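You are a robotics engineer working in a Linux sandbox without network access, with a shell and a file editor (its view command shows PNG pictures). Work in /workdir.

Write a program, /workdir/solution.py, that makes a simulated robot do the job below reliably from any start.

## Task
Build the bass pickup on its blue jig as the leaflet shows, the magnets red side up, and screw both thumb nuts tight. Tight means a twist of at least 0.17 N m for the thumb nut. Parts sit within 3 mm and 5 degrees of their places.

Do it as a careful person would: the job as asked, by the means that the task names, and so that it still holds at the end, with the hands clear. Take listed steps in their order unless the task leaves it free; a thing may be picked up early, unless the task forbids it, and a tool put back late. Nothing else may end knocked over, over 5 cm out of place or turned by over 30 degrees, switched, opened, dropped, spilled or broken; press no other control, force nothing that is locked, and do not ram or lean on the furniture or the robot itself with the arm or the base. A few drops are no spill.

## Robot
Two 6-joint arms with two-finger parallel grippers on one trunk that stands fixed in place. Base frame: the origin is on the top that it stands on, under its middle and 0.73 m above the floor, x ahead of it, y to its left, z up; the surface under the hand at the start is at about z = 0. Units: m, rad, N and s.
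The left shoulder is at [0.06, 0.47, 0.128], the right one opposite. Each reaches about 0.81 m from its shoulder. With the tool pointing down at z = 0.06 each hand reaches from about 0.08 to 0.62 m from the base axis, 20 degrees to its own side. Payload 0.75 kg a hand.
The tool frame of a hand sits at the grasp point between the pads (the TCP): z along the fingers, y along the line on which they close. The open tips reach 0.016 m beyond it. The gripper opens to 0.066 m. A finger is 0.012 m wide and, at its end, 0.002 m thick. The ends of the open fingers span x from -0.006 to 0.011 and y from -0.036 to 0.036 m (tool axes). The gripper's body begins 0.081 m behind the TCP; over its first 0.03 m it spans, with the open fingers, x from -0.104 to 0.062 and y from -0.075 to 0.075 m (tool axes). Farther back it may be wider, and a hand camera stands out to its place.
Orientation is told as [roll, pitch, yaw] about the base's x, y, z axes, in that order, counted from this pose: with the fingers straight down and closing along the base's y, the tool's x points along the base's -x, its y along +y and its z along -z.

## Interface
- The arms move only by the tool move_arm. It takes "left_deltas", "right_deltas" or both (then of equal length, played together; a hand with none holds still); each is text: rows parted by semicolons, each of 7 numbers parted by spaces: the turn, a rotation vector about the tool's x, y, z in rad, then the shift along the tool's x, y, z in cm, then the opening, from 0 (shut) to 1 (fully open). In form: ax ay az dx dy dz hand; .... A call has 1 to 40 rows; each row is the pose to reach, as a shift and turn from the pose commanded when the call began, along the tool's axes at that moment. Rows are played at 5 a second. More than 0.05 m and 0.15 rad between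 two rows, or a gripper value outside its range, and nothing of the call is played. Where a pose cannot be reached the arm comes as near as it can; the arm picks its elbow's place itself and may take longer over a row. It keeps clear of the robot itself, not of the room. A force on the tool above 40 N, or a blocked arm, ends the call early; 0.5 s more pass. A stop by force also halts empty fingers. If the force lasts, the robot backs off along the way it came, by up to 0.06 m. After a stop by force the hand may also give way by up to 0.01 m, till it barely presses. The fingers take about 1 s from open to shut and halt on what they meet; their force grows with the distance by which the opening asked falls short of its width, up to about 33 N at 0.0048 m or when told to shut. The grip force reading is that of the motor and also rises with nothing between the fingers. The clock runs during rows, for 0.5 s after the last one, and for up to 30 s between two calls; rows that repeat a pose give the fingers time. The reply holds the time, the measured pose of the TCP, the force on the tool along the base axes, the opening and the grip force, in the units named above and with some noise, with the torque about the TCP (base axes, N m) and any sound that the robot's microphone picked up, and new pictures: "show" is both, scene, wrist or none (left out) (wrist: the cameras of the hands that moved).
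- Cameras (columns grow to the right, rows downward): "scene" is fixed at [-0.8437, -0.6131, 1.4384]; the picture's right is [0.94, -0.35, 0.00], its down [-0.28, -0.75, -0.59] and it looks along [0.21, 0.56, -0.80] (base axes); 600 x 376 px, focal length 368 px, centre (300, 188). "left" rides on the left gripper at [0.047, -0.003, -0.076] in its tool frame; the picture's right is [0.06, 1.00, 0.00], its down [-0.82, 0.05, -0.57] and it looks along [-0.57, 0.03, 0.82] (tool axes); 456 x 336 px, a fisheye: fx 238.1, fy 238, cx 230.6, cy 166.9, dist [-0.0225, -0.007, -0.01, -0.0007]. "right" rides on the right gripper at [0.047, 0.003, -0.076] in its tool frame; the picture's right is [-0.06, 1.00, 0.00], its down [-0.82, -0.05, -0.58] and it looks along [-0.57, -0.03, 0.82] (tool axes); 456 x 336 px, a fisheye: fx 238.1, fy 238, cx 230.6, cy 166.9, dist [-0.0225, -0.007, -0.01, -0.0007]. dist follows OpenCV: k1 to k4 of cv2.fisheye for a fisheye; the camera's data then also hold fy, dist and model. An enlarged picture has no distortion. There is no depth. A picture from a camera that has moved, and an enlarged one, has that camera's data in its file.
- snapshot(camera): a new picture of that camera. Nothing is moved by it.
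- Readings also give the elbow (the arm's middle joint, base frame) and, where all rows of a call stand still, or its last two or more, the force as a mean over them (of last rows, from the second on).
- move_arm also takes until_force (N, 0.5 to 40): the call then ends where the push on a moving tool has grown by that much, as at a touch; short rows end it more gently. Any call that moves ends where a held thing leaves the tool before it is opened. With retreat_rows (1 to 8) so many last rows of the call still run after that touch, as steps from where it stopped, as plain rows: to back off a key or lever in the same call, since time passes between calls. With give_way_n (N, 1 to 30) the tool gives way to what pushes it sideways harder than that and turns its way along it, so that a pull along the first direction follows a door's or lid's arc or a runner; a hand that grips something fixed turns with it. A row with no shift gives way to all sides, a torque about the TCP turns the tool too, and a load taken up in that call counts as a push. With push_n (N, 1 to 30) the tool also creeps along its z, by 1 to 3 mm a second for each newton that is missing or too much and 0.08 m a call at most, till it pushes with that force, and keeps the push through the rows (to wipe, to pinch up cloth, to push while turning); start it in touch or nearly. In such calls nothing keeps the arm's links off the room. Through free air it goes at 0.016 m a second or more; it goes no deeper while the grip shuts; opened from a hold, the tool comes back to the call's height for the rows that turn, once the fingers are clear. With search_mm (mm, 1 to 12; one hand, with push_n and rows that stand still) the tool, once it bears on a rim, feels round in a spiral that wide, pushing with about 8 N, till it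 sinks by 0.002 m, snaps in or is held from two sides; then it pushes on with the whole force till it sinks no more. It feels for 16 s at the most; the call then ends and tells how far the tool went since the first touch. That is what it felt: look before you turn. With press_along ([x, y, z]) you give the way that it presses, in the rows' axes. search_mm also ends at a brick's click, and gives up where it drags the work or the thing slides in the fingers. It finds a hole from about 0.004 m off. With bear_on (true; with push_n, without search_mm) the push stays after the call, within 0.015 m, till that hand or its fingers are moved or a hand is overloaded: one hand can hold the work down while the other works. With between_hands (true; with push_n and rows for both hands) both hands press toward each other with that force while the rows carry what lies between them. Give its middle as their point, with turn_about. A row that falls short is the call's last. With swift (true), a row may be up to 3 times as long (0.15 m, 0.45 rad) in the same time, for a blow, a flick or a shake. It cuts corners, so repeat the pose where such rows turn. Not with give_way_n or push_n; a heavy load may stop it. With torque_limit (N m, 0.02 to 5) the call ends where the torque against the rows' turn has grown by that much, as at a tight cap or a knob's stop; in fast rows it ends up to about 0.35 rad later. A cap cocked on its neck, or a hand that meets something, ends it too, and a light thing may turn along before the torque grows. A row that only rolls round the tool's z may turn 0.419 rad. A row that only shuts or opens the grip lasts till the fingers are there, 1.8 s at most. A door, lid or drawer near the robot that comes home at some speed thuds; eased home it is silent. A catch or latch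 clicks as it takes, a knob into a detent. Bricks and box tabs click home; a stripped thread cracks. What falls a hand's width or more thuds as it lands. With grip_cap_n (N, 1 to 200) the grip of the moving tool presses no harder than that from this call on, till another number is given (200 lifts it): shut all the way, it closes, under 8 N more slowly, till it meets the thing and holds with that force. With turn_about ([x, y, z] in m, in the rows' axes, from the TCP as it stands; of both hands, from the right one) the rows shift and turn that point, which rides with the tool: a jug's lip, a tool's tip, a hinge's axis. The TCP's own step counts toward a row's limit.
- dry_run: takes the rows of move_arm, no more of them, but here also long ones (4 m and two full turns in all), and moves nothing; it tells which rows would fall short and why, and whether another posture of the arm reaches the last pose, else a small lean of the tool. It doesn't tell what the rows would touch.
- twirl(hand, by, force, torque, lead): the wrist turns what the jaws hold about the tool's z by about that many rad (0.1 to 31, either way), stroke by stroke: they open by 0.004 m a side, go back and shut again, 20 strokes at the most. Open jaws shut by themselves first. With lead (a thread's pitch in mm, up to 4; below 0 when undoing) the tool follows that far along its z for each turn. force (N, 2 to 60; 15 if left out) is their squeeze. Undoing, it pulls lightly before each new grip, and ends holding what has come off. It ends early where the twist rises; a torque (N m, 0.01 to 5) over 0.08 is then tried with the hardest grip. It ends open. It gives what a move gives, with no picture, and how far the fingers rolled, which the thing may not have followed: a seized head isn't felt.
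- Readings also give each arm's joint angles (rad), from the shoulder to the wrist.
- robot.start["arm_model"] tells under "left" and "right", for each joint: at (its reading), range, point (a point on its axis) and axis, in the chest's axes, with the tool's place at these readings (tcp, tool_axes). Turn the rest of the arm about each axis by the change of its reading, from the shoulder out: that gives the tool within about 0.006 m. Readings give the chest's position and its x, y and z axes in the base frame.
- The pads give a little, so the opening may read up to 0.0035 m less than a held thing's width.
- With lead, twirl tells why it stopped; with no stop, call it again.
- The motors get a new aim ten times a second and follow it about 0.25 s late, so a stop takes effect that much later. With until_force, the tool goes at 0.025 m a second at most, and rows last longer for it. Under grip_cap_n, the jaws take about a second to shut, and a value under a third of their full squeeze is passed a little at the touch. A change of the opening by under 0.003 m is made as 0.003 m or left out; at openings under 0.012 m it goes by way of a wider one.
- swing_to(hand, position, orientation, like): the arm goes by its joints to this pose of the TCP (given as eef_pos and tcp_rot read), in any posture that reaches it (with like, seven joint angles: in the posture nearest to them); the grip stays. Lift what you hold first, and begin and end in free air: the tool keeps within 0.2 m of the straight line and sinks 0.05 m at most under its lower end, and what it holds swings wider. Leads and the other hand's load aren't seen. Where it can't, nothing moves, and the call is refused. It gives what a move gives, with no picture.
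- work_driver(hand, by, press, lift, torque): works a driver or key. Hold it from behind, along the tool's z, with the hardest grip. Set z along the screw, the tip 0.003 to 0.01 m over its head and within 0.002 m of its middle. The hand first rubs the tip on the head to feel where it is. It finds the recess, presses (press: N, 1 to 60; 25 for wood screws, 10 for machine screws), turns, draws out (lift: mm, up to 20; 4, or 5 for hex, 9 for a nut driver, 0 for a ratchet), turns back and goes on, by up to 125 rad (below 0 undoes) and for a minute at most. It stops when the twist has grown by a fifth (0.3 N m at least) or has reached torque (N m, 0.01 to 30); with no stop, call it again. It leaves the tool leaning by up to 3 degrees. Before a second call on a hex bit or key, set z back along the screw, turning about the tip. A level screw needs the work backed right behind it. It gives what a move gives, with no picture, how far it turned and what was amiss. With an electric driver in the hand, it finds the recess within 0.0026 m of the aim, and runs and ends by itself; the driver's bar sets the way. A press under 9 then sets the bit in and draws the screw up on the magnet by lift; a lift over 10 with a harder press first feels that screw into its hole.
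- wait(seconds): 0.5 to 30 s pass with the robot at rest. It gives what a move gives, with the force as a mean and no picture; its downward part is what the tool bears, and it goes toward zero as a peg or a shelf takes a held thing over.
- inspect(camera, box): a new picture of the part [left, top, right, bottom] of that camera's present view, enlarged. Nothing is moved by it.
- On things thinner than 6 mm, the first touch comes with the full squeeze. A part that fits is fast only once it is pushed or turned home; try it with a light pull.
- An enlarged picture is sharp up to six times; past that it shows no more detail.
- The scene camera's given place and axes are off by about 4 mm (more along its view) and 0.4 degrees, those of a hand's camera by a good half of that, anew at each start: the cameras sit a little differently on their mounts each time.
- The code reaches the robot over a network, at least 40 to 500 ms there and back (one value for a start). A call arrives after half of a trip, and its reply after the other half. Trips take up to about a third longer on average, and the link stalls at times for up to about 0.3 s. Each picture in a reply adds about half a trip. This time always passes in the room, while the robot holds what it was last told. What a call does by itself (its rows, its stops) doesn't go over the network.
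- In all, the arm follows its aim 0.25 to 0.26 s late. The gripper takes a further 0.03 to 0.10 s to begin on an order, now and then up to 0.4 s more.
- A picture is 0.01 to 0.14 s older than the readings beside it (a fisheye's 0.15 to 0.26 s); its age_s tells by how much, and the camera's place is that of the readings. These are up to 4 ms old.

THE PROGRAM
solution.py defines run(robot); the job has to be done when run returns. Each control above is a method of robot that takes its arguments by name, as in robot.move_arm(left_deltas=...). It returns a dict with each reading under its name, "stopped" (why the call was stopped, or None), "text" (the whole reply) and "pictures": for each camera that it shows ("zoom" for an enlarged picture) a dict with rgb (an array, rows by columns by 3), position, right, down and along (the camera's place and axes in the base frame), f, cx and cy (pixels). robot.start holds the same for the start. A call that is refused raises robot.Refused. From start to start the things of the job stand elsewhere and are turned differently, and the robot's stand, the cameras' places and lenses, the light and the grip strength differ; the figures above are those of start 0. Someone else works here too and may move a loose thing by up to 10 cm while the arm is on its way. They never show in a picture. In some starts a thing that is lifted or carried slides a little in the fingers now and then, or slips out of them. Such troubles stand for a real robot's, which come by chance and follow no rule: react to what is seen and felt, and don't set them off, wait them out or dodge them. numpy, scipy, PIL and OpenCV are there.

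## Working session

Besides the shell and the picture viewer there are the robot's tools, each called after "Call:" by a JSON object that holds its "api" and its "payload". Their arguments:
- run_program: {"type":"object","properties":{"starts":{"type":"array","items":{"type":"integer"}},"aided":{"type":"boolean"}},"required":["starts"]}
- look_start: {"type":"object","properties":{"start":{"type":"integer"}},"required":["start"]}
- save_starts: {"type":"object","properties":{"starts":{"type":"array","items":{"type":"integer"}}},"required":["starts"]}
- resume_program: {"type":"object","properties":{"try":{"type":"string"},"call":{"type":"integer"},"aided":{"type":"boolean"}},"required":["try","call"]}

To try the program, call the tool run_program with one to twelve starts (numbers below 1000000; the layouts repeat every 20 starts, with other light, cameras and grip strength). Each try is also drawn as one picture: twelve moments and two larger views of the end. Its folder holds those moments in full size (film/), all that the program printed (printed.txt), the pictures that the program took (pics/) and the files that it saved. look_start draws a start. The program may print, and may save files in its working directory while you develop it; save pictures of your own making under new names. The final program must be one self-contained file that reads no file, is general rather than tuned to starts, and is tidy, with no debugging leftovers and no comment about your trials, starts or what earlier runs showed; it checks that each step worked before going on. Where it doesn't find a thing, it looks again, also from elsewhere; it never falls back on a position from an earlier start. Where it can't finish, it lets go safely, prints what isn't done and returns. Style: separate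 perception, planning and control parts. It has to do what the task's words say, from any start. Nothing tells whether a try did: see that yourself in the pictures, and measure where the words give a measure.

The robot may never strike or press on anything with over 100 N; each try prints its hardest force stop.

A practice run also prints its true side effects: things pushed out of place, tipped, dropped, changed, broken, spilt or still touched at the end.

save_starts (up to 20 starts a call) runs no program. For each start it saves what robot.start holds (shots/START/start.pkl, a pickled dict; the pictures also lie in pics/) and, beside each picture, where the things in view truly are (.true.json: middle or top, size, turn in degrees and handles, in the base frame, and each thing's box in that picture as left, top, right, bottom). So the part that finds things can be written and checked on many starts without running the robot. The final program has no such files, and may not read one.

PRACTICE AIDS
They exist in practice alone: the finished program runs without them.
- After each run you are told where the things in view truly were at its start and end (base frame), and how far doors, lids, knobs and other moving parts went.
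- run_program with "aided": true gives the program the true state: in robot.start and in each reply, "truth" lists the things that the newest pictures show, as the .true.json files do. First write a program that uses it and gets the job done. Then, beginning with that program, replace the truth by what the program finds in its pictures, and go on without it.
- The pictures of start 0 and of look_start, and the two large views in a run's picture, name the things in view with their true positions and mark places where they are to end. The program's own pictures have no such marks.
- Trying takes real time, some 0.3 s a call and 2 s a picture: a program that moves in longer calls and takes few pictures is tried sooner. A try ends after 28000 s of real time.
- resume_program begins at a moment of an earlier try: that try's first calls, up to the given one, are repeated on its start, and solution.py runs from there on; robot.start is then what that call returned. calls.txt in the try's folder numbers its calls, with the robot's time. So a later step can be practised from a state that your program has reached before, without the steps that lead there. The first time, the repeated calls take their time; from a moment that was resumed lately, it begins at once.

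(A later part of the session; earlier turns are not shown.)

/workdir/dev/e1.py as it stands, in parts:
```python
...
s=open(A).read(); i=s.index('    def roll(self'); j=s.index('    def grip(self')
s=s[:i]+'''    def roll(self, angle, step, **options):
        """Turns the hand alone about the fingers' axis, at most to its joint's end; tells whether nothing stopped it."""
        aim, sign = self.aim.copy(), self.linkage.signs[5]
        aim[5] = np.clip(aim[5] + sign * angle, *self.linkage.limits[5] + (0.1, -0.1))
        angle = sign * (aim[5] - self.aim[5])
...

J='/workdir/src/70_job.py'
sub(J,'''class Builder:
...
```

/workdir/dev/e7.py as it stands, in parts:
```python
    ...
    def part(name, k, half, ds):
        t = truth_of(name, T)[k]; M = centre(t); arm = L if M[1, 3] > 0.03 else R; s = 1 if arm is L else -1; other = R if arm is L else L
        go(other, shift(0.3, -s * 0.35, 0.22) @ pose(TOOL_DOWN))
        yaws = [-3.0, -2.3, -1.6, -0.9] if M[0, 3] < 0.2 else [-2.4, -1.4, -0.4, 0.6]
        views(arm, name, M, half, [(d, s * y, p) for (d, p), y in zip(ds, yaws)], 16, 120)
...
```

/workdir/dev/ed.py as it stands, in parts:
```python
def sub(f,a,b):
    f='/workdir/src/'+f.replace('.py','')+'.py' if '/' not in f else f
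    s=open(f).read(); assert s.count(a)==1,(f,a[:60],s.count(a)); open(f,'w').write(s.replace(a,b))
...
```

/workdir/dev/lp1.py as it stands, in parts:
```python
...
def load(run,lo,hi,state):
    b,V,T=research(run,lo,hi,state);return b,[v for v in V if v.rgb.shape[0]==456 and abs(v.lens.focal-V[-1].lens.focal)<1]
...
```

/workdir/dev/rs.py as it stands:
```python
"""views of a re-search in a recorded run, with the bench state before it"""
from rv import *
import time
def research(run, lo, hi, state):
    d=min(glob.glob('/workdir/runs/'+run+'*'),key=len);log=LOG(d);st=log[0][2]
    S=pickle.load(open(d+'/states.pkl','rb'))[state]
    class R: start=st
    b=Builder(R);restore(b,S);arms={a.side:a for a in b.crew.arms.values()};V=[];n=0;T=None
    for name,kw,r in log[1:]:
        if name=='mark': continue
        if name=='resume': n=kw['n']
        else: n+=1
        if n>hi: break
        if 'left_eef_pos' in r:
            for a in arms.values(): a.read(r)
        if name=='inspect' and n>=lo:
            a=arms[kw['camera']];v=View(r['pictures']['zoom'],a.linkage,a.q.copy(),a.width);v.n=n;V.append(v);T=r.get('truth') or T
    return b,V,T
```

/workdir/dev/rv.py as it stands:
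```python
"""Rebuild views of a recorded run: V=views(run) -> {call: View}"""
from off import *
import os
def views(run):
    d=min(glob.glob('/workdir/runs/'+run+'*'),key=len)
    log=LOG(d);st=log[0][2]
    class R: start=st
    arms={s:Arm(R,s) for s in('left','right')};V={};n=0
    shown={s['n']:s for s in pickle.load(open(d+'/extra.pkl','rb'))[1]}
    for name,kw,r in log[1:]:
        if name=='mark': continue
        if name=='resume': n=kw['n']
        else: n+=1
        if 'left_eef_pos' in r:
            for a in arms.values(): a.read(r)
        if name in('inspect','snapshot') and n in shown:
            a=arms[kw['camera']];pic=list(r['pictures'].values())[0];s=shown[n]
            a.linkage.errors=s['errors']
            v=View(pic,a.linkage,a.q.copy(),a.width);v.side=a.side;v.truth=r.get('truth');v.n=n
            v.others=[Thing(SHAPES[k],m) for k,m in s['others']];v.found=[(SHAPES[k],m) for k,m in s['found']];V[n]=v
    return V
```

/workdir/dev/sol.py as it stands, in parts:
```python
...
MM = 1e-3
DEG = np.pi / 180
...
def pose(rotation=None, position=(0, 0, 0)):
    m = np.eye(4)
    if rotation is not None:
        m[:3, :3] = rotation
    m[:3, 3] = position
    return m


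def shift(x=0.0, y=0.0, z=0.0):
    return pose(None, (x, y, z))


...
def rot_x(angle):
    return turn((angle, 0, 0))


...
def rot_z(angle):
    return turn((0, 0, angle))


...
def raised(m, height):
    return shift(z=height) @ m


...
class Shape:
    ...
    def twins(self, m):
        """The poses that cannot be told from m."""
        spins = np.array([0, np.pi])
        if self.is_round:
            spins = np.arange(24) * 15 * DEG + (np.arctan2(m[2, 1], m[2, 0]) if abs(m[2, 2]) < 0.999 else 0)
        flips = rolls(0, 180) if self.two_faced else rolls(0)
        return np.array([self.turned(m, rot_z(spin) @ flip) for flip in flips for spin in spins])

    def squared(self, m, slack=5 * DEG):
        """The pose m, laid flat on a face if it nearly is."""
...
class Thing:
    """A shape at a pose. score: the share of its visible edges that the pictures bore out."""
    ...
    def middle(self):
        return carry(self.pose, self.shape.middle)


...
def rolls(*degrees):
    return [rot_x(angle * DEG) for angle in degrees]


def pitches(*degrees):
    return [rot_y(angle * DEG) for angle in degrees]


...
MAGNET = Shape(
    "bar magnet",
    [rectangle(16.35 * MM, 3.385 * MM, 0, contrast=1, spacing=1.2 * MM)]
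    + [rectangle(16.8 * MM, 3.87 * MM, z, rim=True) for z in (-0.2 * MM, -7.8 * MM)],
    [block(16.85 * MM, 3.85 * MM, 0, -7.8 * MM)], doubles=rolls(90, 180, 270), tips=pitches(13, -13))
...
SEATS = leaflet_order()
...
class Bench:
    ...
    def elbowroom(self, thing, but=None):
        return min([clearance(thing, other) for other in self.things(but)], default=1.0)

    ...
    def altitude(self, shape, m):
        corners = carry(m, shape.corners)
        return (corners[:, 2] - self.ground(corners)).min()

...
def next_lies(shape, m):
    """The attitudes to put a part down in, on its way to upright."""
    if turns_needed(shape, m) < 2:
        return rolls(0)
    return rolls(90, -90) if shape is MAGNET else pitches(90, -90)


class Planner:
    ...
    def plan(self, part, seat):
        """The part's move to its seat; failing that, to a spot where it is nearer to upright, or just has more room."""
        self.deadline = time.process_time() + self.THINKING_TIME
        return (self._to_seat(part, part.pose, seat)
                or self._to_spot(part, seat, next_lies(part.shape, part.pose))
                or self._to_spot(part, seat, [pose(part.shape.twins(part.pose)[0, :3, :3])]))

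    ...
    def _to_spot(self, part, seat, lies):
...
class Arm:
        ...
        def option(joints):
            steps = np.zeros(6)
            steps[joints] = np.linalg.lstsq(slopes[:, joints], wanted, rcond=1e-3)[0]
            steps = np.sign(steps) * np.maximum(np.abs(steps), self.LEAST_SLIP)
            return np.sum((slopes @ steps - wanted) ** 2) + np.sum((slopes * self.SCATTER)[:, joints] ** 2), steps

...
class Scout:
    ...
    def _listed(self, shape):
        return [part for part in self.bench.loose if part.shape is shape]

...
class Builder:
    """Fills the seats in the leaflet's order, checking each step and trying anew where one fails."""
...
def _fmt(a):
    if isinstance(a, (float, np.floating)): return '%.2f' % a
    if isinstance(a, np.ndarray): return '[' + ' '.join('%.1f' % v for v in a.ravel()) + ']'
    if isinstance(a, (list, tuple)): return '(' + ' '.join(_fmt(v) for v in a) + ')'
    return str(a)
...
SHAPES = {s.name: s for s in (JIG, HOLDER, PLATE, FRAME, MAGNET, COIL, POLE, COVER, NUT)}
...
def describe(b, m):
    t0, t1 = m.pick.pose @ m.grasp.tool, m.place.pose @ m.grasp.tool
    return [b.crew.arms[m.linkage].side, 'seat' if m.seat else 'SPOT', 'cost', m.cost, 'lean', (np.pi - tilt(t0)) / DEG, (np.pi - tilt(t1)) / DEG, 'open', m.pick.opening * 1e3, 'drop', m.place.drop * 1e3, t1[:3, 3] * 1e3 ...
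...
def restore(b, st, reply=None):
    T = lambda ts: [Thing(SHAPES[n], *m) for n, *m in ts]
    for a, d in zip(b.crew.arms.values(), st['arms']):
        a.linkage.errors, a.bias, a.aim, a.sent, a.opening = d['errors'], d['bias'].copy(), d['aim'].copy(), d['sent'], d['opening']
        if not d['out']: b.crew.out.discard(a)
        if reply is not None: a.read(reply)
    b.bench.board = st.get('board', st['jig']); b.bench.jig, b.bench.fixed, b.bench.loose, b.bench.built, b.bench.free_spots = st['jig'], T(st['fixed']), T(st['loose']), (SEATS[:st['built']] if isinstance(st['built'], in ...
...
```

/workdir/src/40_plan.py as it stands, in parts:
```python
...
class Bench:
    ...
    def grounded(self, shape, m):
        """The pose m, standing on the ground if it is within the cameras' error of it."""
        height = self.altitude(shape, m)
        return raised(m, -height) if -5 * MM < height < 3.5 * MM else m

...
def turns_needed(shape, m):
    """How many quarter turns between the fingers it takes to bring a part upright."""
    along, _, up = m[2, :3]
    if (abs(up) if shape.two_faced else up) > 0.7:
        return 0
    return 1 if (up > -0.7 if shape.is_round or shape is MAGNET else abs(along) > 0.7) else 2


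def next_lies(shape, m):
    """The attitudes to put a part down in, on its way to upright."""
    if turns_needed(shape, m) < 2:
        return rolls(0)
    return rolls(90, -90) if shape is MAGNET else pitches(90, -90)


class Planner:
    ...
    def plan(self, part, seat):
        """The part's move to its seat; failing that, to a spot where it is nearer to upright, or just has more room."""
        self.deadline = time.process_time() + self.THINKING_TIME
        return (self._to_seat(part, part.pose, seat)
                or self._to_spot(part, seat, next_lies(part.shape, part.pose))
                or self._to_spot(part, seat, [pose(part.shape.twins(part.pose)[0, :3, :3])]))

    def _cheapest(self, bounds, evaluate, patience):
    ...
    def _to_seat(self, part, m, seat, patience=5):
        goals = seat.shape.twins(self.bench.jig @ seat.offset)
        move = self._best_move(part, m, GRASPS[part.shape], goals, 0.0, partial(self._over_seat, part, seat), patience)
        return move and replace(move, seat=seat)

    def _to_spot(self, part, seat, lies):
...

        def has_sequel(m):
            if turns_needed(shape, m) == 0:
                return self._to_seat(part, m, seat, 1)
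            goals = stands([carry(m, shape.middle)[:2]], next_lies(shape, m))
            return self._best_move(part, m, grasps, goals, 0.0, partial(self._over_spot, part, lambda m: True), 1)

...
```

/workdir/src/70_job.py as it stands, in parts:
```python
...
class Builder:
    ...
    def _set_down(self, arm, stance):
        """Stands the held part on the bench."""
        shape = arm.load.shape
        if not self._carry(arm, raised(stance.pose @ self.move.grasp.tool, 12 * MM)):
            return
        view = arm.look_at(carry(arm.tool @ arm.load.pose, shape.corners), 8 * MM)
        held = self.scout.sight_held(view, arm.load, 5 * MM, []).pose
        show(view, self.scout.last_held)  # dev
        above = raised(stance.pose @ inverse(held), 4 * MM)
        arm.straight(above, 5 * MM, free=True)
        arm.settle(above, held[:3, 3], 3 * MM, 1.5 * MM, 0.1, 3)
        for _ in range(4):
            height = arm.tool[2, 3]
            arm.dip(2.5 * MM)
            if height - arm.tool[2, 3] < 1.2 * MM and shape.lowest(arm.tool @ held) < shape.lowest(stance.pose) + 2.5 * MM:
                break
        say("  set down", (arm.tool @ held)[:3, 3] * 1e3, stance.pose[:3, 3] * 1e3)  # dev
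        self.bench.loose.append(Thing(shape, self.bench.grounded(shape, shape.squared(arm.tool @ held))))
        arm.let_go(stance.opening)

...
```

```bash
cd /workdir; cat src/50_arm.py; cat dev/harness.py | head -150; cat build.py
```

```text
# ======================================================================================
# Control
# ======================================================================================

class Arm:
    """Moves one soft arm to true poses, working against the friction in its joints.

    A joint comes to rest anywhere in a band around its aim, and slips by some millirad once it
    is pulled beyond that band. So each move leads the joints by their friction.
    """

    LAG = np.array([6.0, 11.5, 7.0, 2.5, 2.5, 4.0]) * 1e-3          # how far a moving joint trails, rad
    LEAST_SLIP = np.array([1.5, 2.0, 2.0, 2.5, 2.5, 2.5]) * 1e-3    # the shortest step that it makes
    SCATTER = np.array([1.5, 2.2, 2.2, 2.0, 2.5, 2.2]) * 1e-3       # by how much a step goes astray
    MOST_BIAS = 0.06
    SHOULDER = np.eye(6)[1]
    FULL_WIDTH = 0.066

    def __init__(self, robot, side):
        self.robot, self.side = robot, side
        self.linkage = Linkage(robot.start, side)
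        self.lens = Lens(robot.start["pictures"][side])
        self.opening = 1.0
        self.load = None        # the part in the hand, in the tool's frame
        self.read(robot.start)
        self.rebase()

    def read(self, reply):
        """Joins the coarse angle readings with the fine position reading."""
        side = self.side
        rotation = Rotation.from_euler("xyz", reply[side + "_tcp_rot"]).as_matrix() @ TOOL_DOWN
        rough = np.array(reply[side + "_joint angles"])[Linkage.JOINTS]
        m, jacobian = self.linkage.forward(rough)
        miss = np.r_[reply[side + "_eef_pos"] - m[:3, 3], rotvec_of(pose(rotation) @ inverse(m))]
        weighted = jacobian.T * np.repeat([225.0, 1.0], 3)
        self.q = rough + np.linalg.solve(weighted @ jacobian + np.eye(6), weighted @ miss)
        self.width = reply[side + "_gripper_width"]
        self.reply = reply

    @property
    def tool(self):
        return self.linkage.true_tool(self.q)

    def photograph(self, box=None):
        """A picture from the hand camera, enlarged to the box if one is given."""
        if box is None:
            picture = self.robot.snapshot(camera=self.side)["pictures"][self.side]
        else:
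            picture = self.robot.inspect(camera=self.side, box=[int(edge) for edge in box])["pictures"]["zoom"]
        return View(picture, self.linkage, self.q.copy(), self.width)

    def look_at(self, points, margin):
        """An enlarged picture of these points and a margin around them."""
        seen = carry(inverse(self.linkage.true_camera(self.q)), points)
        pixels = self.lens.pixels(seen)
        half = np.maximum(np.ptp(pixels, axis=0) / 2 + margin * self.lens.focal / np.linalg.norm(seen, axis=1).mean(), 30)
        middle = np.clip((pixels.min(axis=0) + pixels.max(axis=0)) / 2, 0, self.lens.size)
        return self.photograph(np.r_[np.maximum(middle - half, 0), np.minimum(middle + half, self.lens.size)])

    def _command_for(self, q):
        return self.linkage.forward(q - self.linkage.droop(q) - self.bias)[0]

    def rebase(self):
        """Takes the present posture for the one commanded."""
        self.bias = np.zeros(6)
        self.aim = self.q.copy()
        self.sent = self._command_for(self.q)

    def play(self, path, width=None, free=False, **options):
        """Sends joint postures as rows; tells whether they were played to the end.

        free: the arm touches nothing, so that where it ends shows how the motors' aim has drifted.
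        """
        if width is not None:
            self.opening = float(np.clip(width / self.FULL_WIDTH, 0, 1))
        before = expected = self.q
        lead_in = int(np.abs(path[0] - self.aim).max() / 0.15 + gap(self.sent, self._command_for(path[0])) / 0.045)
        path = list(np.linspace(self.aim, path[0], lead_in + 2)[1:-1]) + list(path)
        for q in path:
            expected = np.clip(expected, q - self.LAG, q + self.LAG)
        while len(path):
            turned = np.abs(np.array(path[:40]) - self.aim)[:, [0, 3, 4, 5]].sum(axis=1)
            count = max(1, int(np.argmax(np.r_[turned > 2.8, True])))
            part, path = path[:count], path[count:]
            if not self._send([difference(self.sent, self._command_for(q)) for q in part], part[-1], options):
                return False
        if free:
            self._learn_drift(self.q - before, expected - before)
        return True

    def _send(self, steps, aim, options):
        rows = "; ".join(" ".join("%.5f" % v for v in (*step[3:], *step[:3] * 100, self.opening)) for step in steps)
        self.read(self.robot.move_arm(**{self.side + "_deltas": rows}, **options))
        if self.reply["stopped"] or any("out of reach" in key for key in self.reply):
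            say("   STOP", str(self.reply["stopped"]).replace("; the commanded pose is now the measured one", "").replace("stopped in ", ""), [k for k in self.reply if "reach" in k])  # dev
            self.rebase()
            return False
        self.aim, self.sent = np.array(aim), self.sent @ nudge(steps[-1])
        return True

    def _learn_drift(self, moved, expected):
        surprise = moved - expected
        pulled, slipped = np.abs(expected) > 1e-3, np.abs(moved) > np.maximum(1.3e-3, 0.3 * np.minimum(np.abs(expected), 0.01))
        drift = 0.6 * surprise * (pulled | slipped) + np.sign(surprise) * (1e-3 * (pulled > slipped) + 0.5 * self.LAG * (slipped > pulled))
        drift = np.clip(self.bias + drift, -self.MOST_BIAS, self.MOST_BIAS) - self.bias
        self.bias += drift
        self.aim += drift

    def _spaced(self, postures, step):
        """Postures along the given ones, at most a step apart, easing in and out."""
        dense = np.vstack([np.linspace(a, b, 8, endpoint=False) for a, b in zip(postures, postures[1:])] + [postures[-1]])
        tools = [self.linkage.forward(q)[0] for q in dense]
        effort = np.cumsum([0] + [max(gap(a, b) / step, np.linalg.norm(difference(a, b)[3:]) / 0.12, 1e-9)
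                                  for a, b in zip(tools, tools[1:])])
        count = int(np.ceil(effort[-1])) + 1
        pace = np.minimum(1.0, 0.5 * np.minimum(np.arange(count) + 1, count - np.arange(count)))
        marks = np.cumsum(pace) / pace.sum() * effort[-1]
        return [np.array([np.interp(mark, effort, dense[:, j]) for j in range(6)]) for mark in marks]

    def follow(self, postures, step, width=None, **options):
        """Goes through the postures, leading each joint by its friction."""
        path = self._spaced([self.q] + list(postures), step)
        way, led = np.zeros(6), []
        for before, q in zip([self.q] + path, path):
            way = np.where(np.abs(q - before) > 3e-4, np.sign(q - before), way)
            led.append(q + way * self.LAG)
        return self.play(led + [led[-1], path[-1]], width, **options)

    def straight(self, target, step=0.012, width=None, **options):
        """Takes the tool along a straight line to the target."""
        start = self.tool
        swing = difference(start, target)[3:]
        postures = [self.linkage.joints_for(pose((start @ turn(share * swing))[:3, :3], place))
                    for count in [2 + int(gap(start, target) / 0.02)]
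                    for share, place in zip(np.linspace(0, 1, count), np.linspace(start[:3, 3], target[:3, 3], count))][1:]
        return all(q is not None for q in postures) and self.follow(postures, step, width, **options)

    def settle(self, target, point, aside, height, yaw=0.012, rounds=8):
        """Nudges joints till a point that rides with the tool is within the tolerances of its place."""
        tolerances = np.array([aside, aside, height, 0.018, 0.018, yaw])
        hopeless = gap(self.tool @ shift(*point), target @ shift(*point)) + 3.5 * MM
        for remaining in range(rounds, -1, -1):
            tool = self.tool
            miss = np.r_[carry(target, point) - carry(tool, point), rotvec_of(target @ inverse(tool))] / tolerances
            there = np.hypot(*miss[:2]) < 1 and (np.abs(miss[2:]) < (1, 1.5, 1.5, 1)).all()
            if there or not remaining or self.is_pressing() or np.linalg.norm((miss * tolerances)[:3]) > hopeless:
                break
            slopes = self.linkage.forward(self.q)[1]
            slopes[:3] += np.cross(slopes[3:].T, tool[:3, :3] @ point).T
            need = self._best_slip(slopes / tolerances[:, None], miss)
            before, way = self.q.copy(), np.sign(need)
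            if not self.play([before + need + way * self.LAG] * 3 + [before + need], free=True):
                return False
            SLIPS.append((need, self.bias.copy(), self.q - before))  # dev
        say("   settle", rounds - remaining, there, miss * tolerances * 1e3)  # dev
        return there

    def _best_slip(self, slopes, wanted):
        """Steps for the few joints that make good the most of a miss, given that each step goes astray."""
        def option(joints):
            steps = np.zeros(6)
            steps[joints] = np.linalg.lstsq(slopes[:, joints], wanted, rcond=1e-3)[0]
            steps = np.sign(steps) * np.maximum(np.abs(steps), self.LEAST_SLIP)
            return np.sum((slopes @ steps - wanted) ** 2) + np.sum((slopes * self.SCATTER)[:, joints] ** 2), steps

        subsets = (list(joints) for size in range(1, 7) for joints in itertools.combinations(range(6), size))
        return min(map(option, subsets), key=lambda pair: pair[0])[1]

    def shoulder_turn(self, height):
        """The turn of the shoulder alone that raises the tool by this height."""
        return self.SHOULDER * height / self.linkage.forward(self.q)[1][2, 1]

    def dip(self, depth):
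        """Lowers the tool a little by the shoulder alone, which leaves the other joints where they stick."""
        start, step = np.where(self.SHOULDER, self.q, self.aim), self.shoulder_turn(-depth)
        lead = self.SHOULDER * self.LAG * np.sign(step)
        return self.play([start + lead + share * step for share in (0.2, 0.4, 0.6, 0.8, 1, 1)] + [start + step])

    def feel_in(self, down, radius, push):
        """Lets the arm bear down and feel round for the hole, then eases it."""
        along = [float(v) for v in down @ self.tool[:3, :3]]
        unstopped = self.play([self.aim] * 2, push_n=push, search_mm=radius / MM, press_along=along)
        say("   felt", [np.array(v) * 1e3 for k, v in self.reply.items() if "first touch" in k], np.array(self.reply[self.side + "_ft_force"]), self.width * 1e3)  # dev
        if unstopped:
            self.ease()

    def ease(self):
        """Ends a push that has stayed after its call, by sending the arm to where it is."""
        self.rebase()
        angles = Rotation.from_matrix(self.sent[:3, :3] @ TOOL_DOWN).as_euler("xyz")
        try:
            self.read(self.robot.swing_to(hand=self.side, position=self.sent[:3, 3].tolist(), orientation=angles.tolist(),
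                                          like=list(self.reply[self.side + "_joint angles"])))
            say("   eased", (self.q - self.aim) * 1e3, self.reply["stopped"])  # dev
        except self.robot.Refused:
            say("   REFUSED", str(_sys.exc_info()[1]))  # dev
            self.play([self.q + self.shoulder_turn(12 * MM)] * 2)
            self.rebase()

    def relax(self, width):
        """Stops pressing on whatever holds the arm up, and opens the fingers."""
        self.play([self.q] * 2)
        self.grip(width)

    def roll(self, angle, step, **options):
        """Turns the hand alone about the fingers' axis, at most to its joint's end; tells whether nothing stopped it."""
        aim, sign = self.aim.copy(), self.linkage.signs[5]
        aim[5] = np.clip(aim[5] + sign * angle, *self.linkage.limits[5] + (0.1, -0.1))
        angle = sign * (aim[5] - self.aim[5])
        return self._send(np.linspace(0, angle, 2 + int(abs(angle) / step))[1:, None] * np.eye(6)[5], aim, options)

    def is_pressing(self):
        """Whether the hand has come down on something."""
        return self.reply[self.side + "_ft_force"][2] > 7 or "force on the tool" in (self.reply["stopped"] or "")

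    def met_torque(self):
        return "torque" in (self.reply["stopped"] or "")

    def grip(self, width):
        """Opens or shuts the fingers with the arm at rest."""
        self.play([self.aim] * 2, width)

    def let_go(self, width, pressing=True):
        """Opens the fingers to this width and draws them back."""
        (self.relax if pressing else self.grip)(width)
        self.load = None
        self.straight(self.tool @ shift(z=-STANDOFF), 7 * MM)

    def holds(self, width):
        return width - 4.5 * MM < self.width < width + 2 * MM


class Crew:
    """Both arms. Only one at a time works over the bench; the other waits at its side."""

    def __init__(self, robot):
        self.arms = {arm.linkage: arm for arm in (Arm(robot, "left"), Arm(robot, "right"))}
        self.bench = Bench()
        self.planner = Planner(self.bench, list(self.arms))
        self.out = set(self.arms.values())

    def arm_for(self, place):
        return min(self.arms.values(), key=lambda arm: np.linalg.norm(arm.linkage.shoulder - place))

    def park(self, arm):
        if arm in self.out:
            rest = shift(*arm.linkage.shoulder[:2] * (1, 0.85) + (0.24, 0), 0.2) @ pose(TOOL_DOWN)
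            if self._go(arm, arm.linkage.joints_for(rest), arm.FULL_WIDTH):
                self.out.remove(arm)

    def travel(self, arm, q, width=None):
        """Takes the arm to a posture, over everything that stands about; an empty hand opens to the width."""
        for other in self.out - {arm}:
            self.park(other)
        self.out.add(arm)
        return q is not None and self._go(arm, q, width)

    def _go(self, arm, q, width):
        route = self.planner.route(arm.linkage, arm.q, q, arm.load)
        width = None if arm.load else width
        if width is not None and width > arm.width + 3 * MM and len(route) > 1 and arm.tool[2, 3] < self.bench.safe_height():
            arm.follow(route[:1], 0.035)
            route = route[1:]
        return arm.follow(route, 0.035, width, free=True)
# ---------------- dev harness (not part of the final program) ----------------
import pickle as _pk, time as _time, traceback as _tb, io as _io, sys as _sys, os as _os, base64 as _b64, zlib as _zl
SLIPS = []; SHOWN = []
import faulthandler as _fh, signal as _sg, resource as _rs
_T0 = _time.time(); LIMIT = 3300
def _bark(*a): raise Halt('WATCHDOG')
def _dog(t):
    _fh.dump_traceback_later(t + 100, exit=True, file=_OUT)
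    try: _sg.signal(_sg.SIGALRM, _bark); _sg.alarm(t)
    except ValueError: pass
    if _time.time() - _T0 > LIMIT: _bark()
class Rec:
    """Records every call and reply."""
    def __init__(s, robot):
        s._r = robot; s.start = robot.start; s.Refused = robot.Refused; s.file = open('log.pkl', 'wb'); s.last = robot.start; s.truth = robot.start.get('truth'); s.n = 0; s.t = 0
    def __getattr__(s, name):
        f = getattr(s._r, name)
        def call(**kw):
            _dog(900); r = f(**kw); _dog(900); s.n += 1; s.t = r.get('time', s.t)
            s.put(name, kw, r)
            if 'left_eef_pos' in r: s.last = r
            if r.get('truth'): s.truth = r['truth']
            return r
        return call
    def put(s, *e): _pk.dump(e, s.file); s.file.flush()
_OUT = None; REC = None
def _fmt(a):
    if isinstance(a, (float, np.floating)): return '%.2f' % a
    if isinstance(a, np.ndarray): return '[' + ' '.join('%.1f' % v for v in a.ravel()) + ']'
    if isinstance(a, (list, tuple)): return '(' + ' '.join(_fmt(v) for v in a) + ')'
    return str(a)
def say(*a):
    if REC is None: print(*map(_fmt, a)); return
    print('[%d %.0fs]' % (REC.n, REC.t), *map(_fmt, a), file=_OUT); _OUT.flush()
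SHAPES = {s.name: s for s in (JIG, HOLDER, PLATE, FRAME, MAGNET, COIL, POLE, COVER, NUT)}
def show(view, *found):
    """Saves the view with the fitted edges drawn on it, and what is needed to fit it again."""
    if REC is None: return
    im = np.ascontiguousarray(view.rgb.copy())
    for c, f in zip([(0, 255, 0), (255, 0, 255), (0, 255, 255)], found):
        if f is None: continue
        keep = view.others; view.others = [o for o in keep if o.shape is not f.shape or gap(o.pose, f.pose) > 0.004]
        for p in view.pixels(carry(f.pose, view.edges_of(f.shape, f.pose)[:, :3])).round().astype(int): im[p[1], p[0]] = c
        view.others = keep
    im = np.ascontiguousarray(im[::-1, ::-1]); cv2.putText(im, '%d %s' % (REC.n, ' '.join('%.2f' % f.score for f in found if f)), (3, 12), 0, 0.42, (0, 255, 0), 1)
    _os.makedirs('o', exist_ok=True); cv2.imwrite('o/%04d.png' % REC.n, im[..., ::-1])
    SHOWN.append(dict(n=REC.n, errors=view.linkage.errors, others=[(o.shape.name, o.pose) for o in view.others], found=[(f.shape.name, f.pose) for f in found if f]))
def describe(b, m):
    t0, t1 = m.pick.pose @ m.grasp.tool, m.place.pose @ m.grasp.tool
    return [b.crew.arms[m.linkage].side, 'seat' if m.seat else 'SPOT', 'cost', m.cost, 'lean', (np.pi - tilt(t0)) / DEG, (np.pi - tilt(t1)) / DEG, 'open', m.pick.opening * 1e3, 'drop', m.place.drop * 1e3, t1[:3, 3] * 1e3]
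def state_of(b):
    T = lambda ts: [(t.shape.name, t.pose, t.score) for t in ts]
    return dict(arms=[dict(errors=a.linkage.errors, bias=a.bias, aim=a.aim, sent=a.sent, opening=a.opening, out=a in b.crew.out) for a in b.crew.arms.values()],
                jig=b.bench.jig, board=b.bench.board, fixed=T(b.bench.fixed), loose=T(b.bench.loose), built=[SEATS.index(q) for q in b.bench.built], spots=b.bench.free_spots)
def restore(b, st, reply=None):
    T = lambda ts: [Thing(SHAPES[n], *m) for n, *m in ts]
    for a, d in zip(b.crew.arms.values(), st['arms']):
        a.linkage.errors, a.bias, a.aim, a.sent, a.opening = d['errors'], d['bias'].copy(), d['aim'].copy(), d['sent'], d['opening']
        if not d['out']: b.crew.out.discard(a)
        if reply is not None: a.read(reply)
    b.bench.board = st.get('board', st['jig']); b.bench.jig, b.bench.fixed, b.bench.loose, b.bench.built, b.bench.free_spots = st['jig'], T(st['fixed']), T(st['loose']), (SEATS[:st['built']] if isinstance(st['built'], int) else [SEATS[k] for k in st['built']]), st['spots']
TRIES = 16; RESUME = None; LAST = 18; BODY = None; STATES = {}
class Halt(BaseException): pass
def nut_yaws(): return [(t['yaw'], round(t['centre'][1] * 1e3)) for t in (REC.truth or []) if t['name'] == 'thumb nut' and t['centre'][2] > 0.05]
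def checkpoint(b):
    if REC is None: return
    STATES[REC.n] = dict(state_of(b), reply={k: v for k, v in REC.last.items() if k != 'pictures'}); say('=== STATE', len(b.bench.built), 'real', round(_time.time() - _T0))
    _pk.dump(STATES, open('states.pkl', 'wb')); _pk.dump((SLIPS, SHOWN), open('extra.pkl', 'wb'))
    if len(b.bench.built) >= LAST: raise Failure('LAST')
def _body(robot):
    Builder.ATTEMPTS = TRIES
    if RESUME:
        start, n, st = _pk.loads(_zl.decompress(_b64.b64decode(RESUME))); reply = robot.start
        if 'left_eef_pos' not in reply: reply = st['reply']
        robot.start = start; robot.n = n; robot.put('start', {}, start); robot.put('resume', dict(n=n), reply); robot.last = reply; b = Builder(robot); restore(b, st, reply)
    else:
        robot.put('start', {}, robot.start); b = Builder(robot)
    try:
        if not RESUME: b.prepare()
        if BODY: return BODY(b)
        b.assemble(); checkpoint(b); b.retighten()
    except Failure as failure:
        say('FAILURE', failure); print('Not finished:', failure)
    b.finish()
def run(robot):
    global _OUT, REC, _T0
    _T0 = _time.time()
    _OUT = open('dev.txt', 'w'); REC = Rec(robot); t = _time.time(); _dog(900)
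    try: _body(REC)
    except BaseException: say(_tb.format_exc()); print(_tb.format_exc()[-300:])
    _sg.alarm(0); say('real %.0f s, cpu %.0f s, %d MB' % (_time.time() - t, _time.process_time(), _rs.getrusage(0).ru_maxrss / 1024))
    _pk.dump((SLIPS, SHOWN), open('extra.pkl', 'wb')); _pk.dump(STATES, open('states.pkl', 'wb'))
"""build.py final | build.py [last=N] [resume=RUN:CALL] [extra.py]"""
import sys,glob,re,pickle,base64,zlib
src=''.join(open(f).read() for f in sorted(glob.glob('/workdir/src/*.py')))
har=open('/workdir/dev/harness.py').read()
open('/workdir/dev/sol.py','w').write(src+'\n\n'+har)
if sys.argv[1:]==['final']:
    out=''.join(l for l in src.splitlines(True) if not l.rstrip().endswith('# dev'))
else:
    out=src+'\n\n'+har
    for a in sys.argv[1:]:
        if a.startswith('last='): out+='\nLAST = %d\n'%int(a[5:])
        elif a.startswith('limit='): out+='\nLIMIT = %d\n'%int(a[6:])
        elif a.startswith('tries='): out+='\nTRIES = %d\n'%int(a[6:])
        elif a.startswith('resume='):
            run,n=a[7:].split(':');d=min(glob.glob('/workdir/runs/'+run+'*'),key=len)
            e=pickle.load(open(d+'/log.pkl','rb'));start=dict((e[0] if isinstance(e,list) else e)[2]);st=pickle.load(open(d+'/states.pkl','rb'))[int(n)]
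            start['pictures']={k:dict(p,rgb=p['rgb']*0) for k,p in start['pictures'].items()}
            out+='\nRESUME = %r\n'%base64.b64encode(zlib.compress(pickle.dumps((start,int(n),st))))
        else: out+='\n\n'+open(a).read()
open('/workdir/solution.py','w').write(out)
```

```bash
cd /workdir; python3 build.py; cd dev; cat > t6.py <<'E'
from rs import *
import sol,sys,time
from collections import Counter
b,V,T=research('025_start44',217,224,203)
print([(t['name'],np.round(np.array(t['centre'])*1e3),t.get('yaw'),t.get('tilt')) for t in T if t['name']=='bar magnet'])
print([(p.shape.name,np.round(p.middle*1e3)) for p in b.bench.loose])
print(np.round(np.array(b.bench.free_spots)*1e3).tolist(), b.bench.board[:3,3])
P=b.planner;C=Counter()
for name in('_over_part','_over_spot','_over_seat','_to_seat'):
    def w(f,name=name):
        def g(*a):
            t=time.process_time();r=f(*a);C[name,r is not None]+=1;C[name,'t']+=round(time.process_time()-t,3);return r
        return g
    setattr(P,name,w(getattr(P,name)))
seat=[s for s in SEATS if s.shape is MAGNET and s not in b.bench.built][0]
for yaw in (0,45,90,135,180,225,270,315):
  m=shift(.419,.193,.016)@rot_z(yaw*DEG)@rot_x(np.pi/2)@shift(*-MAGNET.middle);p=Thing(MAGNET,m);b.bench.loose.append(p)
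  for lab,fn in(('up',lambda:P._to_spot(p,seat,next_lies(MAGNET,m))),):
    P.deadline=time.process_time()+20;t=time.time();C.clear();r=fn();print(yaw,lab,round(time.time()-t,1),r and sol._fmt(describe(b,r)),dict(C),flush=True)
  b.bench.loose.remove(p)
E
timeout 250 python3 t6.py
```

```text
[('bar magnet', array([320.,  55.,  46.]), -89.0, 0), ('bar magnet', array([417., 194.,  16.]), -38.0, 90)]
[('wound coil', array([ 170., -118.,   19.])), ('wound coil', array([305., -91.,  24.])), ('thumb nut', array([246.,  -8.,  25.])), ('thumb nut', array([144.,   3.,  13.])), ('pole piece', array([ 207., -270.,   25.])), ('pole piece', array([448., 222.,  25.])), ('pole piece', array([ 263., -254.,   25.])), ('pole piece', array([ 184., -178.,   25.])), ('pole piece', array([481., -82.,  25.])), ('pole piece', array([430., -77.,  25.])), ('pole piece', array([ 476., -277.,   25.])), ('pole piece', array([ 235., -152.,   25.])), ('pickup cover', array([429.,  34.,  20.])), ('bar magnet', array([391., 204.,  20.]))]
[[212.0, 125.0], [212.0, 105.0], [212.0, 85.0], [212.0, 65.0], [212.0, 45.0], [212.0, 25.0], [211.0, -35.0], [211.0, -55.0], [232.0, 125.0], [232.0, 105.0], [232.0, 85.0], [232.0, 65.0], [232.0, 45.0], [231.0, -55.0], [231.0, -75.0], [230.0, -95.0], [413.0, 163.0], [413.0, 143.0], [433.0, 183.0], [433.0, 163.0], [433.0, 143.0], [453.0, 183.0], [453.0, 163.0], [453.0, 143.0], [450.0, -117.0], [450.0, -137.0], [450.0, -157.0], [450.0, -177.0]] [0.32 0.03 0.04]
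0 up 0.1 None {('_over_part', False): 26, ('_over_part', 't'): 0.047}
45 up 0.1 None {('_over_part', False): 8, ('_over_part', 't'): 0.005}
90 up 0.1 None {('_over_part', False): 10, ('_over_part', 't'): 0.015, ('_over_part', True): 2, ('_over_spot', False): 218, ('_over_spot', 't'): 0.002}
135 up 0.1 None {('_over_part', False): 18, ('_over_part', 't'): 0.021000000000000005, ('_over_part', True): 2, ('_over_spot', False): 218, ('_over_spot', 't'): 0.0}
180 up 0.1 None {('_over_part', False): 20, ('_over_part', 't'): 0.037000000000000005}
225 up 0.1 None {('_over_part', False): 18, ('_over_part', 't'): 0.009000000000000001, ('_over_part', True): 2, ('_over_spot', False): 218, ('_over_spot', 't'): 0.0}
270 up 0.1 None {('_over_part', False): 14, ('_over_part', 't'): 0.038000000000000006, ('_over_part', True): 6, ('_over_spot', False): 666, ('_over_spot', 't'): 0.0}
315 up 0.1 None {('_over_part', False): 32, ('_over_part', 't'): 0.04600000000000001}
```

```bash
cd /workdir/dev; sed -i 's/^P=b.planner;C=Counter()/b.bench.loose=[p for p in b.bench.loose if p.shape is not MAGNET];P=b.planner;C=Counter()/; s/round(time.process_time()-t,3)/time.process_time()-t/; s/dict(C),flush/{k:round(v,1) for k,v in C.items()},flush/' t6.py; sed -i 's/^print(\[(p.sh.*//; s/^print(np.round(np.array(b.bench.free.*//' t6.py; timeout 250 python3 t6.py
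```

```text
[('bar magnet', array([320.,  55.,  46.]), -89.0, 0), ('bar magnet', array([417., 194.,  16.]), -38.0, 90)]
0 up 0.1 None {('_over_part', False): 22, ('_over_part', 't'): 0.0, ('_over_part', True): 4, ('_over_spot', False): 478, ('_over_spot', 't'): 0.0}
45 up 0.1 None {('_over_part', False): 8, ('_over_part', 't'): 0.0}
90 up 0.1 None {('_over_part', False): 10, ('_over_part', 't'): 0.0, ('_over_part', True): 2, ('_over_spot', False): 234, ('_over_spot', 't'): 0.0}
135 up 0.1 None {('_over_part', False): 18, ('_over_part', 't'): 0.0, ('_over_part', True): 2, ('_over_spot', False): 234, ('_over_spot', 't'): 0.0}
180 up 0.1 None {('_over_part', False): 18, ('_over_part', 't'): 0.0, ('_over_part', True): 2, ('_over_spot', False): 234, ('_over_spot', 't'): 0.0}
225 up 0.1 None {('_over_part', False): 18, ('_over_part', 't'): 0.0, ('_over_part', True): 2, ('_over_spot', False): 234, ('_over_spot', 't'): 0.0}
270 up 0.1 None {('_over_part', False): 14, ('_over_part', 't'): 0.0, ('_over_part', True): 6, ('_over_spot', False): 714, ('_over_spot', 't'): 0.0}
315 up 0.1 None {('_over_part', False): 30, ('_over_part', 't'): 0.0, ('_over_part', True): 2, ('_over_spot', False): 234, ('_over_spot', 't'): 0.0}
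```

```bash
cd /workdir; python3 - <<'E'
import sys;sys.path.insert(0,'dev')
from ed import sub
f='src/40_plan.py'
sub(f,'''        self.deadline = time.process_time() + self.THINKING_TIME
        return (self._to_seat(part, part.pose, seat)
                or self._to_spot(part, seat, next_lies(part.shape, part.pose))
                or self._to_spot(part, seat, [pose(part.shape.twins(part.pose)[0, :3, :3])]))
''','''        for option in (partial(self._to_seat, part, part.pose, seat),
                       partial(self._to_spot, part, seat, next_lies(part.shape, part.pose)),
                       partial(self._to_spot, part, seat, [pose(part.shape.twins(part.pose)[0, :3, :3])])):
            self.deadline = time.process_time() + self.THINKING_TIME
            move = option()
            if move:
                return move
        return None
''')
sub(f,'''    if turns_needed(shape, m) < 2:
        return rolls(0)
    return rolls(90, -90) if shape is MAGNET else pitches(90, -90)
''','''    lies = rolls(0) if turns_needed(shape, m) < 2 else rolls(90, -90) if shape is MAGNET else pitches(90, -90)
    return [tipped @ lie for lie in lies for tipped in (rolls(18, -18) if shape is MAGNET else rolls(0))]


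def at_rest(shape, m):
    """The pose that a part tips into when it is stood on the bench and let go."""
    return shape.squared(m, (30 if shape is MAGNET else 5) * DEG)
''')
sub(f,'''    """The attitudes to put a part down in, on its way to upright."""''','''    """The attitudes to put a part down in, on its way to upright. A magnet lies so low that the hand
    cannot lean through a whole quarter turn; it tips the rest of the way."""''')
sub(f,'''        def has_sequel(m):
            if turns''','''        def has_sequel(m):
            m = self.bench.grounded(shape, at_rest(shape, m))
            if turns''')
sub('src/70_job.py','shape.squared(arm.tool @ held)','at_rest(shape, arm.tool @ held)')
E
python3 build.py; cd dev; timeout 200 python3 t6.py; ls ../runs | tail -30 | tr '\n' ' '
```

```text
[('bar magnet', array([320.,  55.,  46.]), -89.0, 0), ('bar magnet', array([417., 194.,  16.]), -38.0, 90)]
0 up 0.1 (left SPOT cost 3.30 lean 36.00 36.00 open 48.00 drop 0.00 [211.7 57.7 28.3]) {('_over_part', False): 1, ('_over_part', 't'): 0.0, ('_over_part', True): 2, ('_over_spot', False): 6, ('_over_spot', 't'): 0.0, ('_over_seat', True): 1, ('_over_seat', 't'): 0.0, ('_to_seat', True): 1, ('_to_seat', 't'): 0.0, ('_over_spot', True): 1}
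45 up 0.1 None {('_over_part', False): 16, ('_over_part', 't'): 0.0}
90 up 1.5 None {('_over_part', False): 12, ('_over_part', 't'): 0.0, ('_over_part', True): 8, ('_over_spot', False): 978, ('_over_spot', 't'): 1.4}
135 up 1.1 None {('_over_part', False): 22, ('_over_part', 't'): 0.0, ('_over_part', True): 6, ('_over_spot', False): 742, ('_over_spot', 't'): 1.0}
180 up 1.7 None {('_over_part', False): 18, ('_over_part', 't'): 0.0, ('_over_part', True): 10, ('_over_spot', False): 1228, ('_over_spot', 't'): 1.6}
225 up 1.0 None {('_over_part', False): 22, ('_over_part', 't'): 0.0, ('_over_part', True): 6, ('_over_spot', False): 742, ('_over_spot', 't'): 1.0}
270 up 0.1 (left SPOT cost 3.30 lean 36.00 36.00 open 48.00 drop 0.00 [211.7 57.7 28.3]) {('_over_part', True): 2, ('_over_part', 't'): 0.0, ('_over_spot', False): 12, ('_over_spot', 't'): 0.0, ('_over_seat', True): 1, ('_over_seat', 't'): 0.0, ('_to_seat', True): 1, ('_to_seat', 't'): 0.0, ('_over_spot', True): 1}
315 up 1.4 None {('_over_part', False): 32, ('_over_part', 't'): 0.1, ('_over_part', True): 8, ('_over_spot', False): 978, ('_over_spot', 't'): 1.3}
022_start2 022_start3 022_start4 022_start6 022_start7 022_start8 023_start21 023_start23 023_start24 023_start26 023_start28 023_start29 023_start31 023_start32 023_start33 023_start36 023_start37 023_start38 025_start41 025_start42 025_start44 025_start45 025_start46 025_start48 025_start49 025_start50 025_start54 025_start55 025_start57 025_start59 
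```

```bash
cd /workdir/dev; cat > t7.py <<'E'
"""plans for dropped parts at random places"""
from rv import *
import sol,sys,time
from multiprocessing import Pool
def bench(run,nb):
    d=min(glob.glob('/workdir/runs/'+run+'*'),key=len);f=open(d+'/log.pkl','rb');st=pickle.load(f)[2]
    SS=pickle.load(open(d+'/states.pkl','rb'));S=[s for s in SS.values() if len(s['built'])==nb][0]
    class R: start=st
    b=Builder(R);restore(b,S);return b
def job(a):
    run,nb,shape,seed=a;sh=SHAPES[shape];b=bench(run,nb);rng=np.random.default_rng(seed);B=b.bench;seat=SEATS[nb]
    p0=b.scout._listed(sh)[rng.integers(len(b.scout._listed(sh)))];B.loose.remove(p0)
    for _ in range(200):
        s=rng.uniform(0,1);c=p0.middle[:2]*s+(1-s)*B.jig[:2,3]+rng.normal(0,.03,2)
        lie={'pole piece':rot_x(np.pi/2),'bar magnet':rot_x(np.pi/2*rng.integers(4)),'thumb nut':rot_x(rng.choice([70,180])*DEG),'wound coil':rot_x(np.pi/2*rng.integers(1,4))}[shape]
        m=shift(*c,0.1)@rot_z(rng.uniform(0,6.28))@lie@shift(*-sh.middle);m=raised(m,-B.altitude(sh,m));p=Thing(sh,m)
        if B.elbowroom(p)>1*MM: break
    B.loose.append(p);out='%s %d %s at %s room %.0f:'%(run,nb,shape,np.round(p.middle*1e3),B.elbowroom(p,p)*1e3)
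    for k in range(5):
        t=time.process_time();mv=b.planner.plan(p,seat);out+=' %s(%.0fs)'%(mv and ('seat' if mv.seat else 'spot%d'%turns_needed(sh,mv.place.pose))+'[%.0f]'%mv.cost,time.process_time()-t)
        if not mv or mv.seat: break
        p.pose=B.grounded(sh,at_rest(sh,mv.place.pose))
    return out
if __name__=='__main__':
    shape=sys.argv[1];n=int(sys.argv[2]);rng=np.random.default_rng(1)
    runs=['023_start21','023_start23','023_start24','023_start28','023_start31','023_start33','025_start55']
    runs=[r for r in runs if max(len(s['built']) for s in pickle.load(open('/workdir/runs/'+r+'/states.pkl','rb')).values())>=17]
    nbs={'pole piece':range(6,14),'bar magnet':(2,3),'thumb nut':(15,16),'wound coil':(4,5)}[shape]
    for o in Pool(2).imap(job,[(str(rng.choice(runs)),int(rng.choice(nbs)),shape,k) for k in range(n)]): print(o,flush=True)
E
timeout 200 python3 t7.py 'pole piece' 30
```

```text
023_start31 10 pole piece at [420. 127.  17.] room 23: seat[6](0s)
025_start55 13 pole piece at [417. -50.  17.] room 24: seat[6](0s)
023_start23 7 pole piece at [429.  73.  17.] room 11: spot1[1](2s) seat[6](0s)
025_start55 13 pole piece at [250.  32.  17.] room 9: spot1[3](5s) seat[6](0s)
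023_start23 8 pole piece at [465.  46.  17.] room 5: spot1[2](1s) seat[6](0s)
025_start55 9 pole piece at [ 286. -185.   17.] room 23: spot1[1](2s) seat[6](0s)
023_start31 12 pole piece at [473.  93.  17.] room 43: spot1[1](1s) seat[6](0s)
023_start31 9 pole piece at [415. 175.  17.] room 58: spot1[1](1s) seat[6](0s)
023_start33 10 pole piece at [ 447. -153.   17.] room 13: seat[7](0s)
023_start23 6 pole piece at [ 354. -340.   17.] room 10: seat[8](0s)
025_start55 12 pole piece at [446. -78.  17.] room 18: seat[6](0s)
025_start55 10 pole piece at [380. -34.  17.] room 11: seat[7](0s)
025_start55 8 pole piece at [ 235. -187.   17.] room 11: seat[6](0s)
023_start31 12 pole piece at [399. -79.  17.] room 3: spot1[3](3s) seat[6](0s)
023_start23 8 pole piece at [ 447. -114.   17.] room 13: spot1[1](1s) seat[6](0s)
023_start23 9 pole piece at [ 454. -283.   17.] room 15: spot1[1](1s) seat[6](0s)
025_start55 7 pole piece at [ 256. -174.   17.] room 15: spot1[1](4s) seat[7](0s)
023_start31 9 pole piece at [398. -42.  17.] room 6: spot1[3](1s) seat[6](1s)
025_start55 7 pole piece at [ 445. -131.   17.] room 30: seat[6](0s)
023_start33 8 pole piece at [ 472. -255.   17.] room 17: seat[6](0s)
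023_start23 12 pole piece at [494.  56.  17.] room 22: seat[7](0s)
023_start23 8 pole piece at [ 288. -185.   17.] room 33: spot1[1](2s) seat[6](0s)
023_start31 9 pole piece at [408.   6.  17.] room 12: spot1[1](1s) seat[6](0s)
023_start23 13 pole piece at [489.  23.  17.] room 12: spot1[2](2s) seat[6](0s)
023_start33 13 pole piece at [389. -57.  17.] room 10: seat[6](0s)
023_start23 11 pole piece at [479. 134.  17.] room 72: spot1[1](1s) seat[6](1s)
023_start31 10 pole piece at [384. 126.  17.] room 10: seat[7](0s)
025_start55 8 pole piece at [313. -60.  17.] room 5: None(1s)
023_start33 7 pole piece at [ 446. -240.   17.] room 15: spot1[1](1s) seat[6](0s)
023_start31 13 pole piece at [382.  81.  17.] room 1: seat[7](0s)
```

```bash
cd /workdir/dev; timeout 100 python3 t7.py 'bar magnet' 16; timeout 100 python3 t7.py 'thumb nut' 14;  timeout 100 python3 t7.py 'wound coil' 12
```

```text
023_start31 3 bar magnet at [361. 163.  16.] room 19: seat[0](0s)
025_start55 3 bar magnet at [374. 133.  16.] room 11: spot1[0](4s) spot0[4](0s) seat[0](0s)
023_start23 2 bar magnet at [381.  74.  16.] room 2: spot1[0](7s) spot0[4](0s) seat[0](0s)
025_start55 3 bar magnet at [243.  63.  16.] room 7: spot1[1](3s) spot0[3](0s) seat[0](0s)
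023_start23 2 bar magnet at [415.  91.  16.] room 21: spot1[0](10s) spot0[3](0s) seat[0](0s)
025_start55 2 bar magnet at [362. 242.  16.] room 7: spot0[6](0s) seat[0](0s)
023_start31 3 bar magnet at [412.  50.  16.] room 21: spot2[0](7s) spot1[3](1s) spot0[4](0s) seat[0](0s)
023_start31 2 bar magnet at [318. 186.  16.] room 36: spot1[0](9s) spot0[3](0s) seat[0](0s)
023_start33 3 bar magnet at [380. 140.  16.] room 6: spot1[2](1s) spot0[5](0s) seat[0](0s)
023_start23 2 bar magnet at [395. 178.  16.] room 2: spot0[3](0s) seat[0](0s)
025_start55 3 bar magnet at [358. 175.  16.] room 18: spot1[4](1s) spot0[4](0s) seat[0](0s)
025_start55 3 bar magnet at [345. 144.  16.] room 5: spot1[2](7s) spot0[4](0s) seat[0](0s)
025_start55 2 bar magnet at [401. 285.  16.] room 46: spot1[0](11s) spot0[4](0s) seat[0](0s)
023_start31 3 bar magnet at [288. 211.  16.] room 64: spot0[3](0s) seat[0](0s)
023_start23 2 bar magnet at [396. 197.  16.] room 16: spot0[3](0s) seat[0](0s)
023_start23 2 bar magnet at [343.  95.  16.] room 7: spot1[5](0s) spot0[4](0s) seat[0](0s)
023_start31 16 thumb nut at [260.  50.  22.] room 5: spot0[6](0s) seat[0](0s)
025_start55 16 thumb nut at [253.  56.  22.] room 3: spot0[4](1s) seat[0](0s)
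023_start23 15 thumb nut at [264. -54.  22.] room 5: spot0[6](0s) seat[0](0s)
025_start55 16 thumb nut at [230.  49.  25.] room 18: None(23s)
023_start23 15 thumb nut at [192.  32.  25.] room 30: None(19s)
025_start55 15 thumb nut at [178. 130.  25.] room 50: None(19s)
023_start31 16 thumb nut at [250.  -3.  25.] room 15: None(21s)
023_start31 15 thumb nut at [163.   9.  21.] room 46: spot1[1](3s) spot0[4](0s) seat[0](0s)
023_start33 16 thumb nut at [245. -37.  25.] room 17: None(19s)
023_start23 15 thumb nut at [224. -15.  25.] room 16: None(20s)
025_start55 16 thumb nut at [201.  23.  22.] room 24: spot0[5](0s) seat[0](0s)
025_start55 16 thumb nut at [242. -16.  25.] room 17: None(20s)
025_start55 15 thumb nut at [185. 153.  25.] room 58: None(19s)
023_start31 16 thumb nut at [151.  58.  10.] room 59: spot0[7](0s) seat[0](0s)
023_start31 5 wound coil at [ 451. -172.   19.] room 2: spot2[3](5s) spot1[8](1s) spot0[6](1s) seat[2](0s)
025_start55 5 wound coil at [ 294. -122.   23.] room 14: spot1[7](1s) spot0[7](1s) seat[1](0s)
023_start23 4 wound coil at [ 308. -154.   19.] room 7: spot1[7](0s) seat[5](0s)
025_start55 5 wound coil at [ 296. -154.   23.] room 16: spot1[7](0s) spot0[7](1s) seat[1](0s)
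023_start23 4 wound coil at [ 289. -243.   19.] room 9: spot2[2](1s) spot1[7](0s) seat[5](0s)
025_start55 4 wound coil at [ 269. -181.   23.] room 6: spot1[7](3s) seat[5](0s)
023_start31 5 wound coil at [ 471. -181.   19.] room 16: spot1[7](0s) spot0[5](1s) seat[1](0s)
023_start31 4 wound coil at [ 406. -321.   19.] room 12: spot1[7](0s) seat[5](0s)
023_start33 5 wound coil at [269. -72.  19.] room 10: spot1[7](0s) spot0[5](1s) seat[1](1s)
023_start23 4 wound coil at [235. -56.  23.] room 7: spot1[10](2s) seat[5](0s)
025_start55 5 wound coil at [ 249. -183.   23.] room 8: spot2[2](9s) spot1[9](2s) spot0[5](1s) seat[1](0s)
025_start55 5 wound coil at [ 269. -135.   23.] room 24: spot1[7](2s) spot0[5](0s) seat[1](0s)
```

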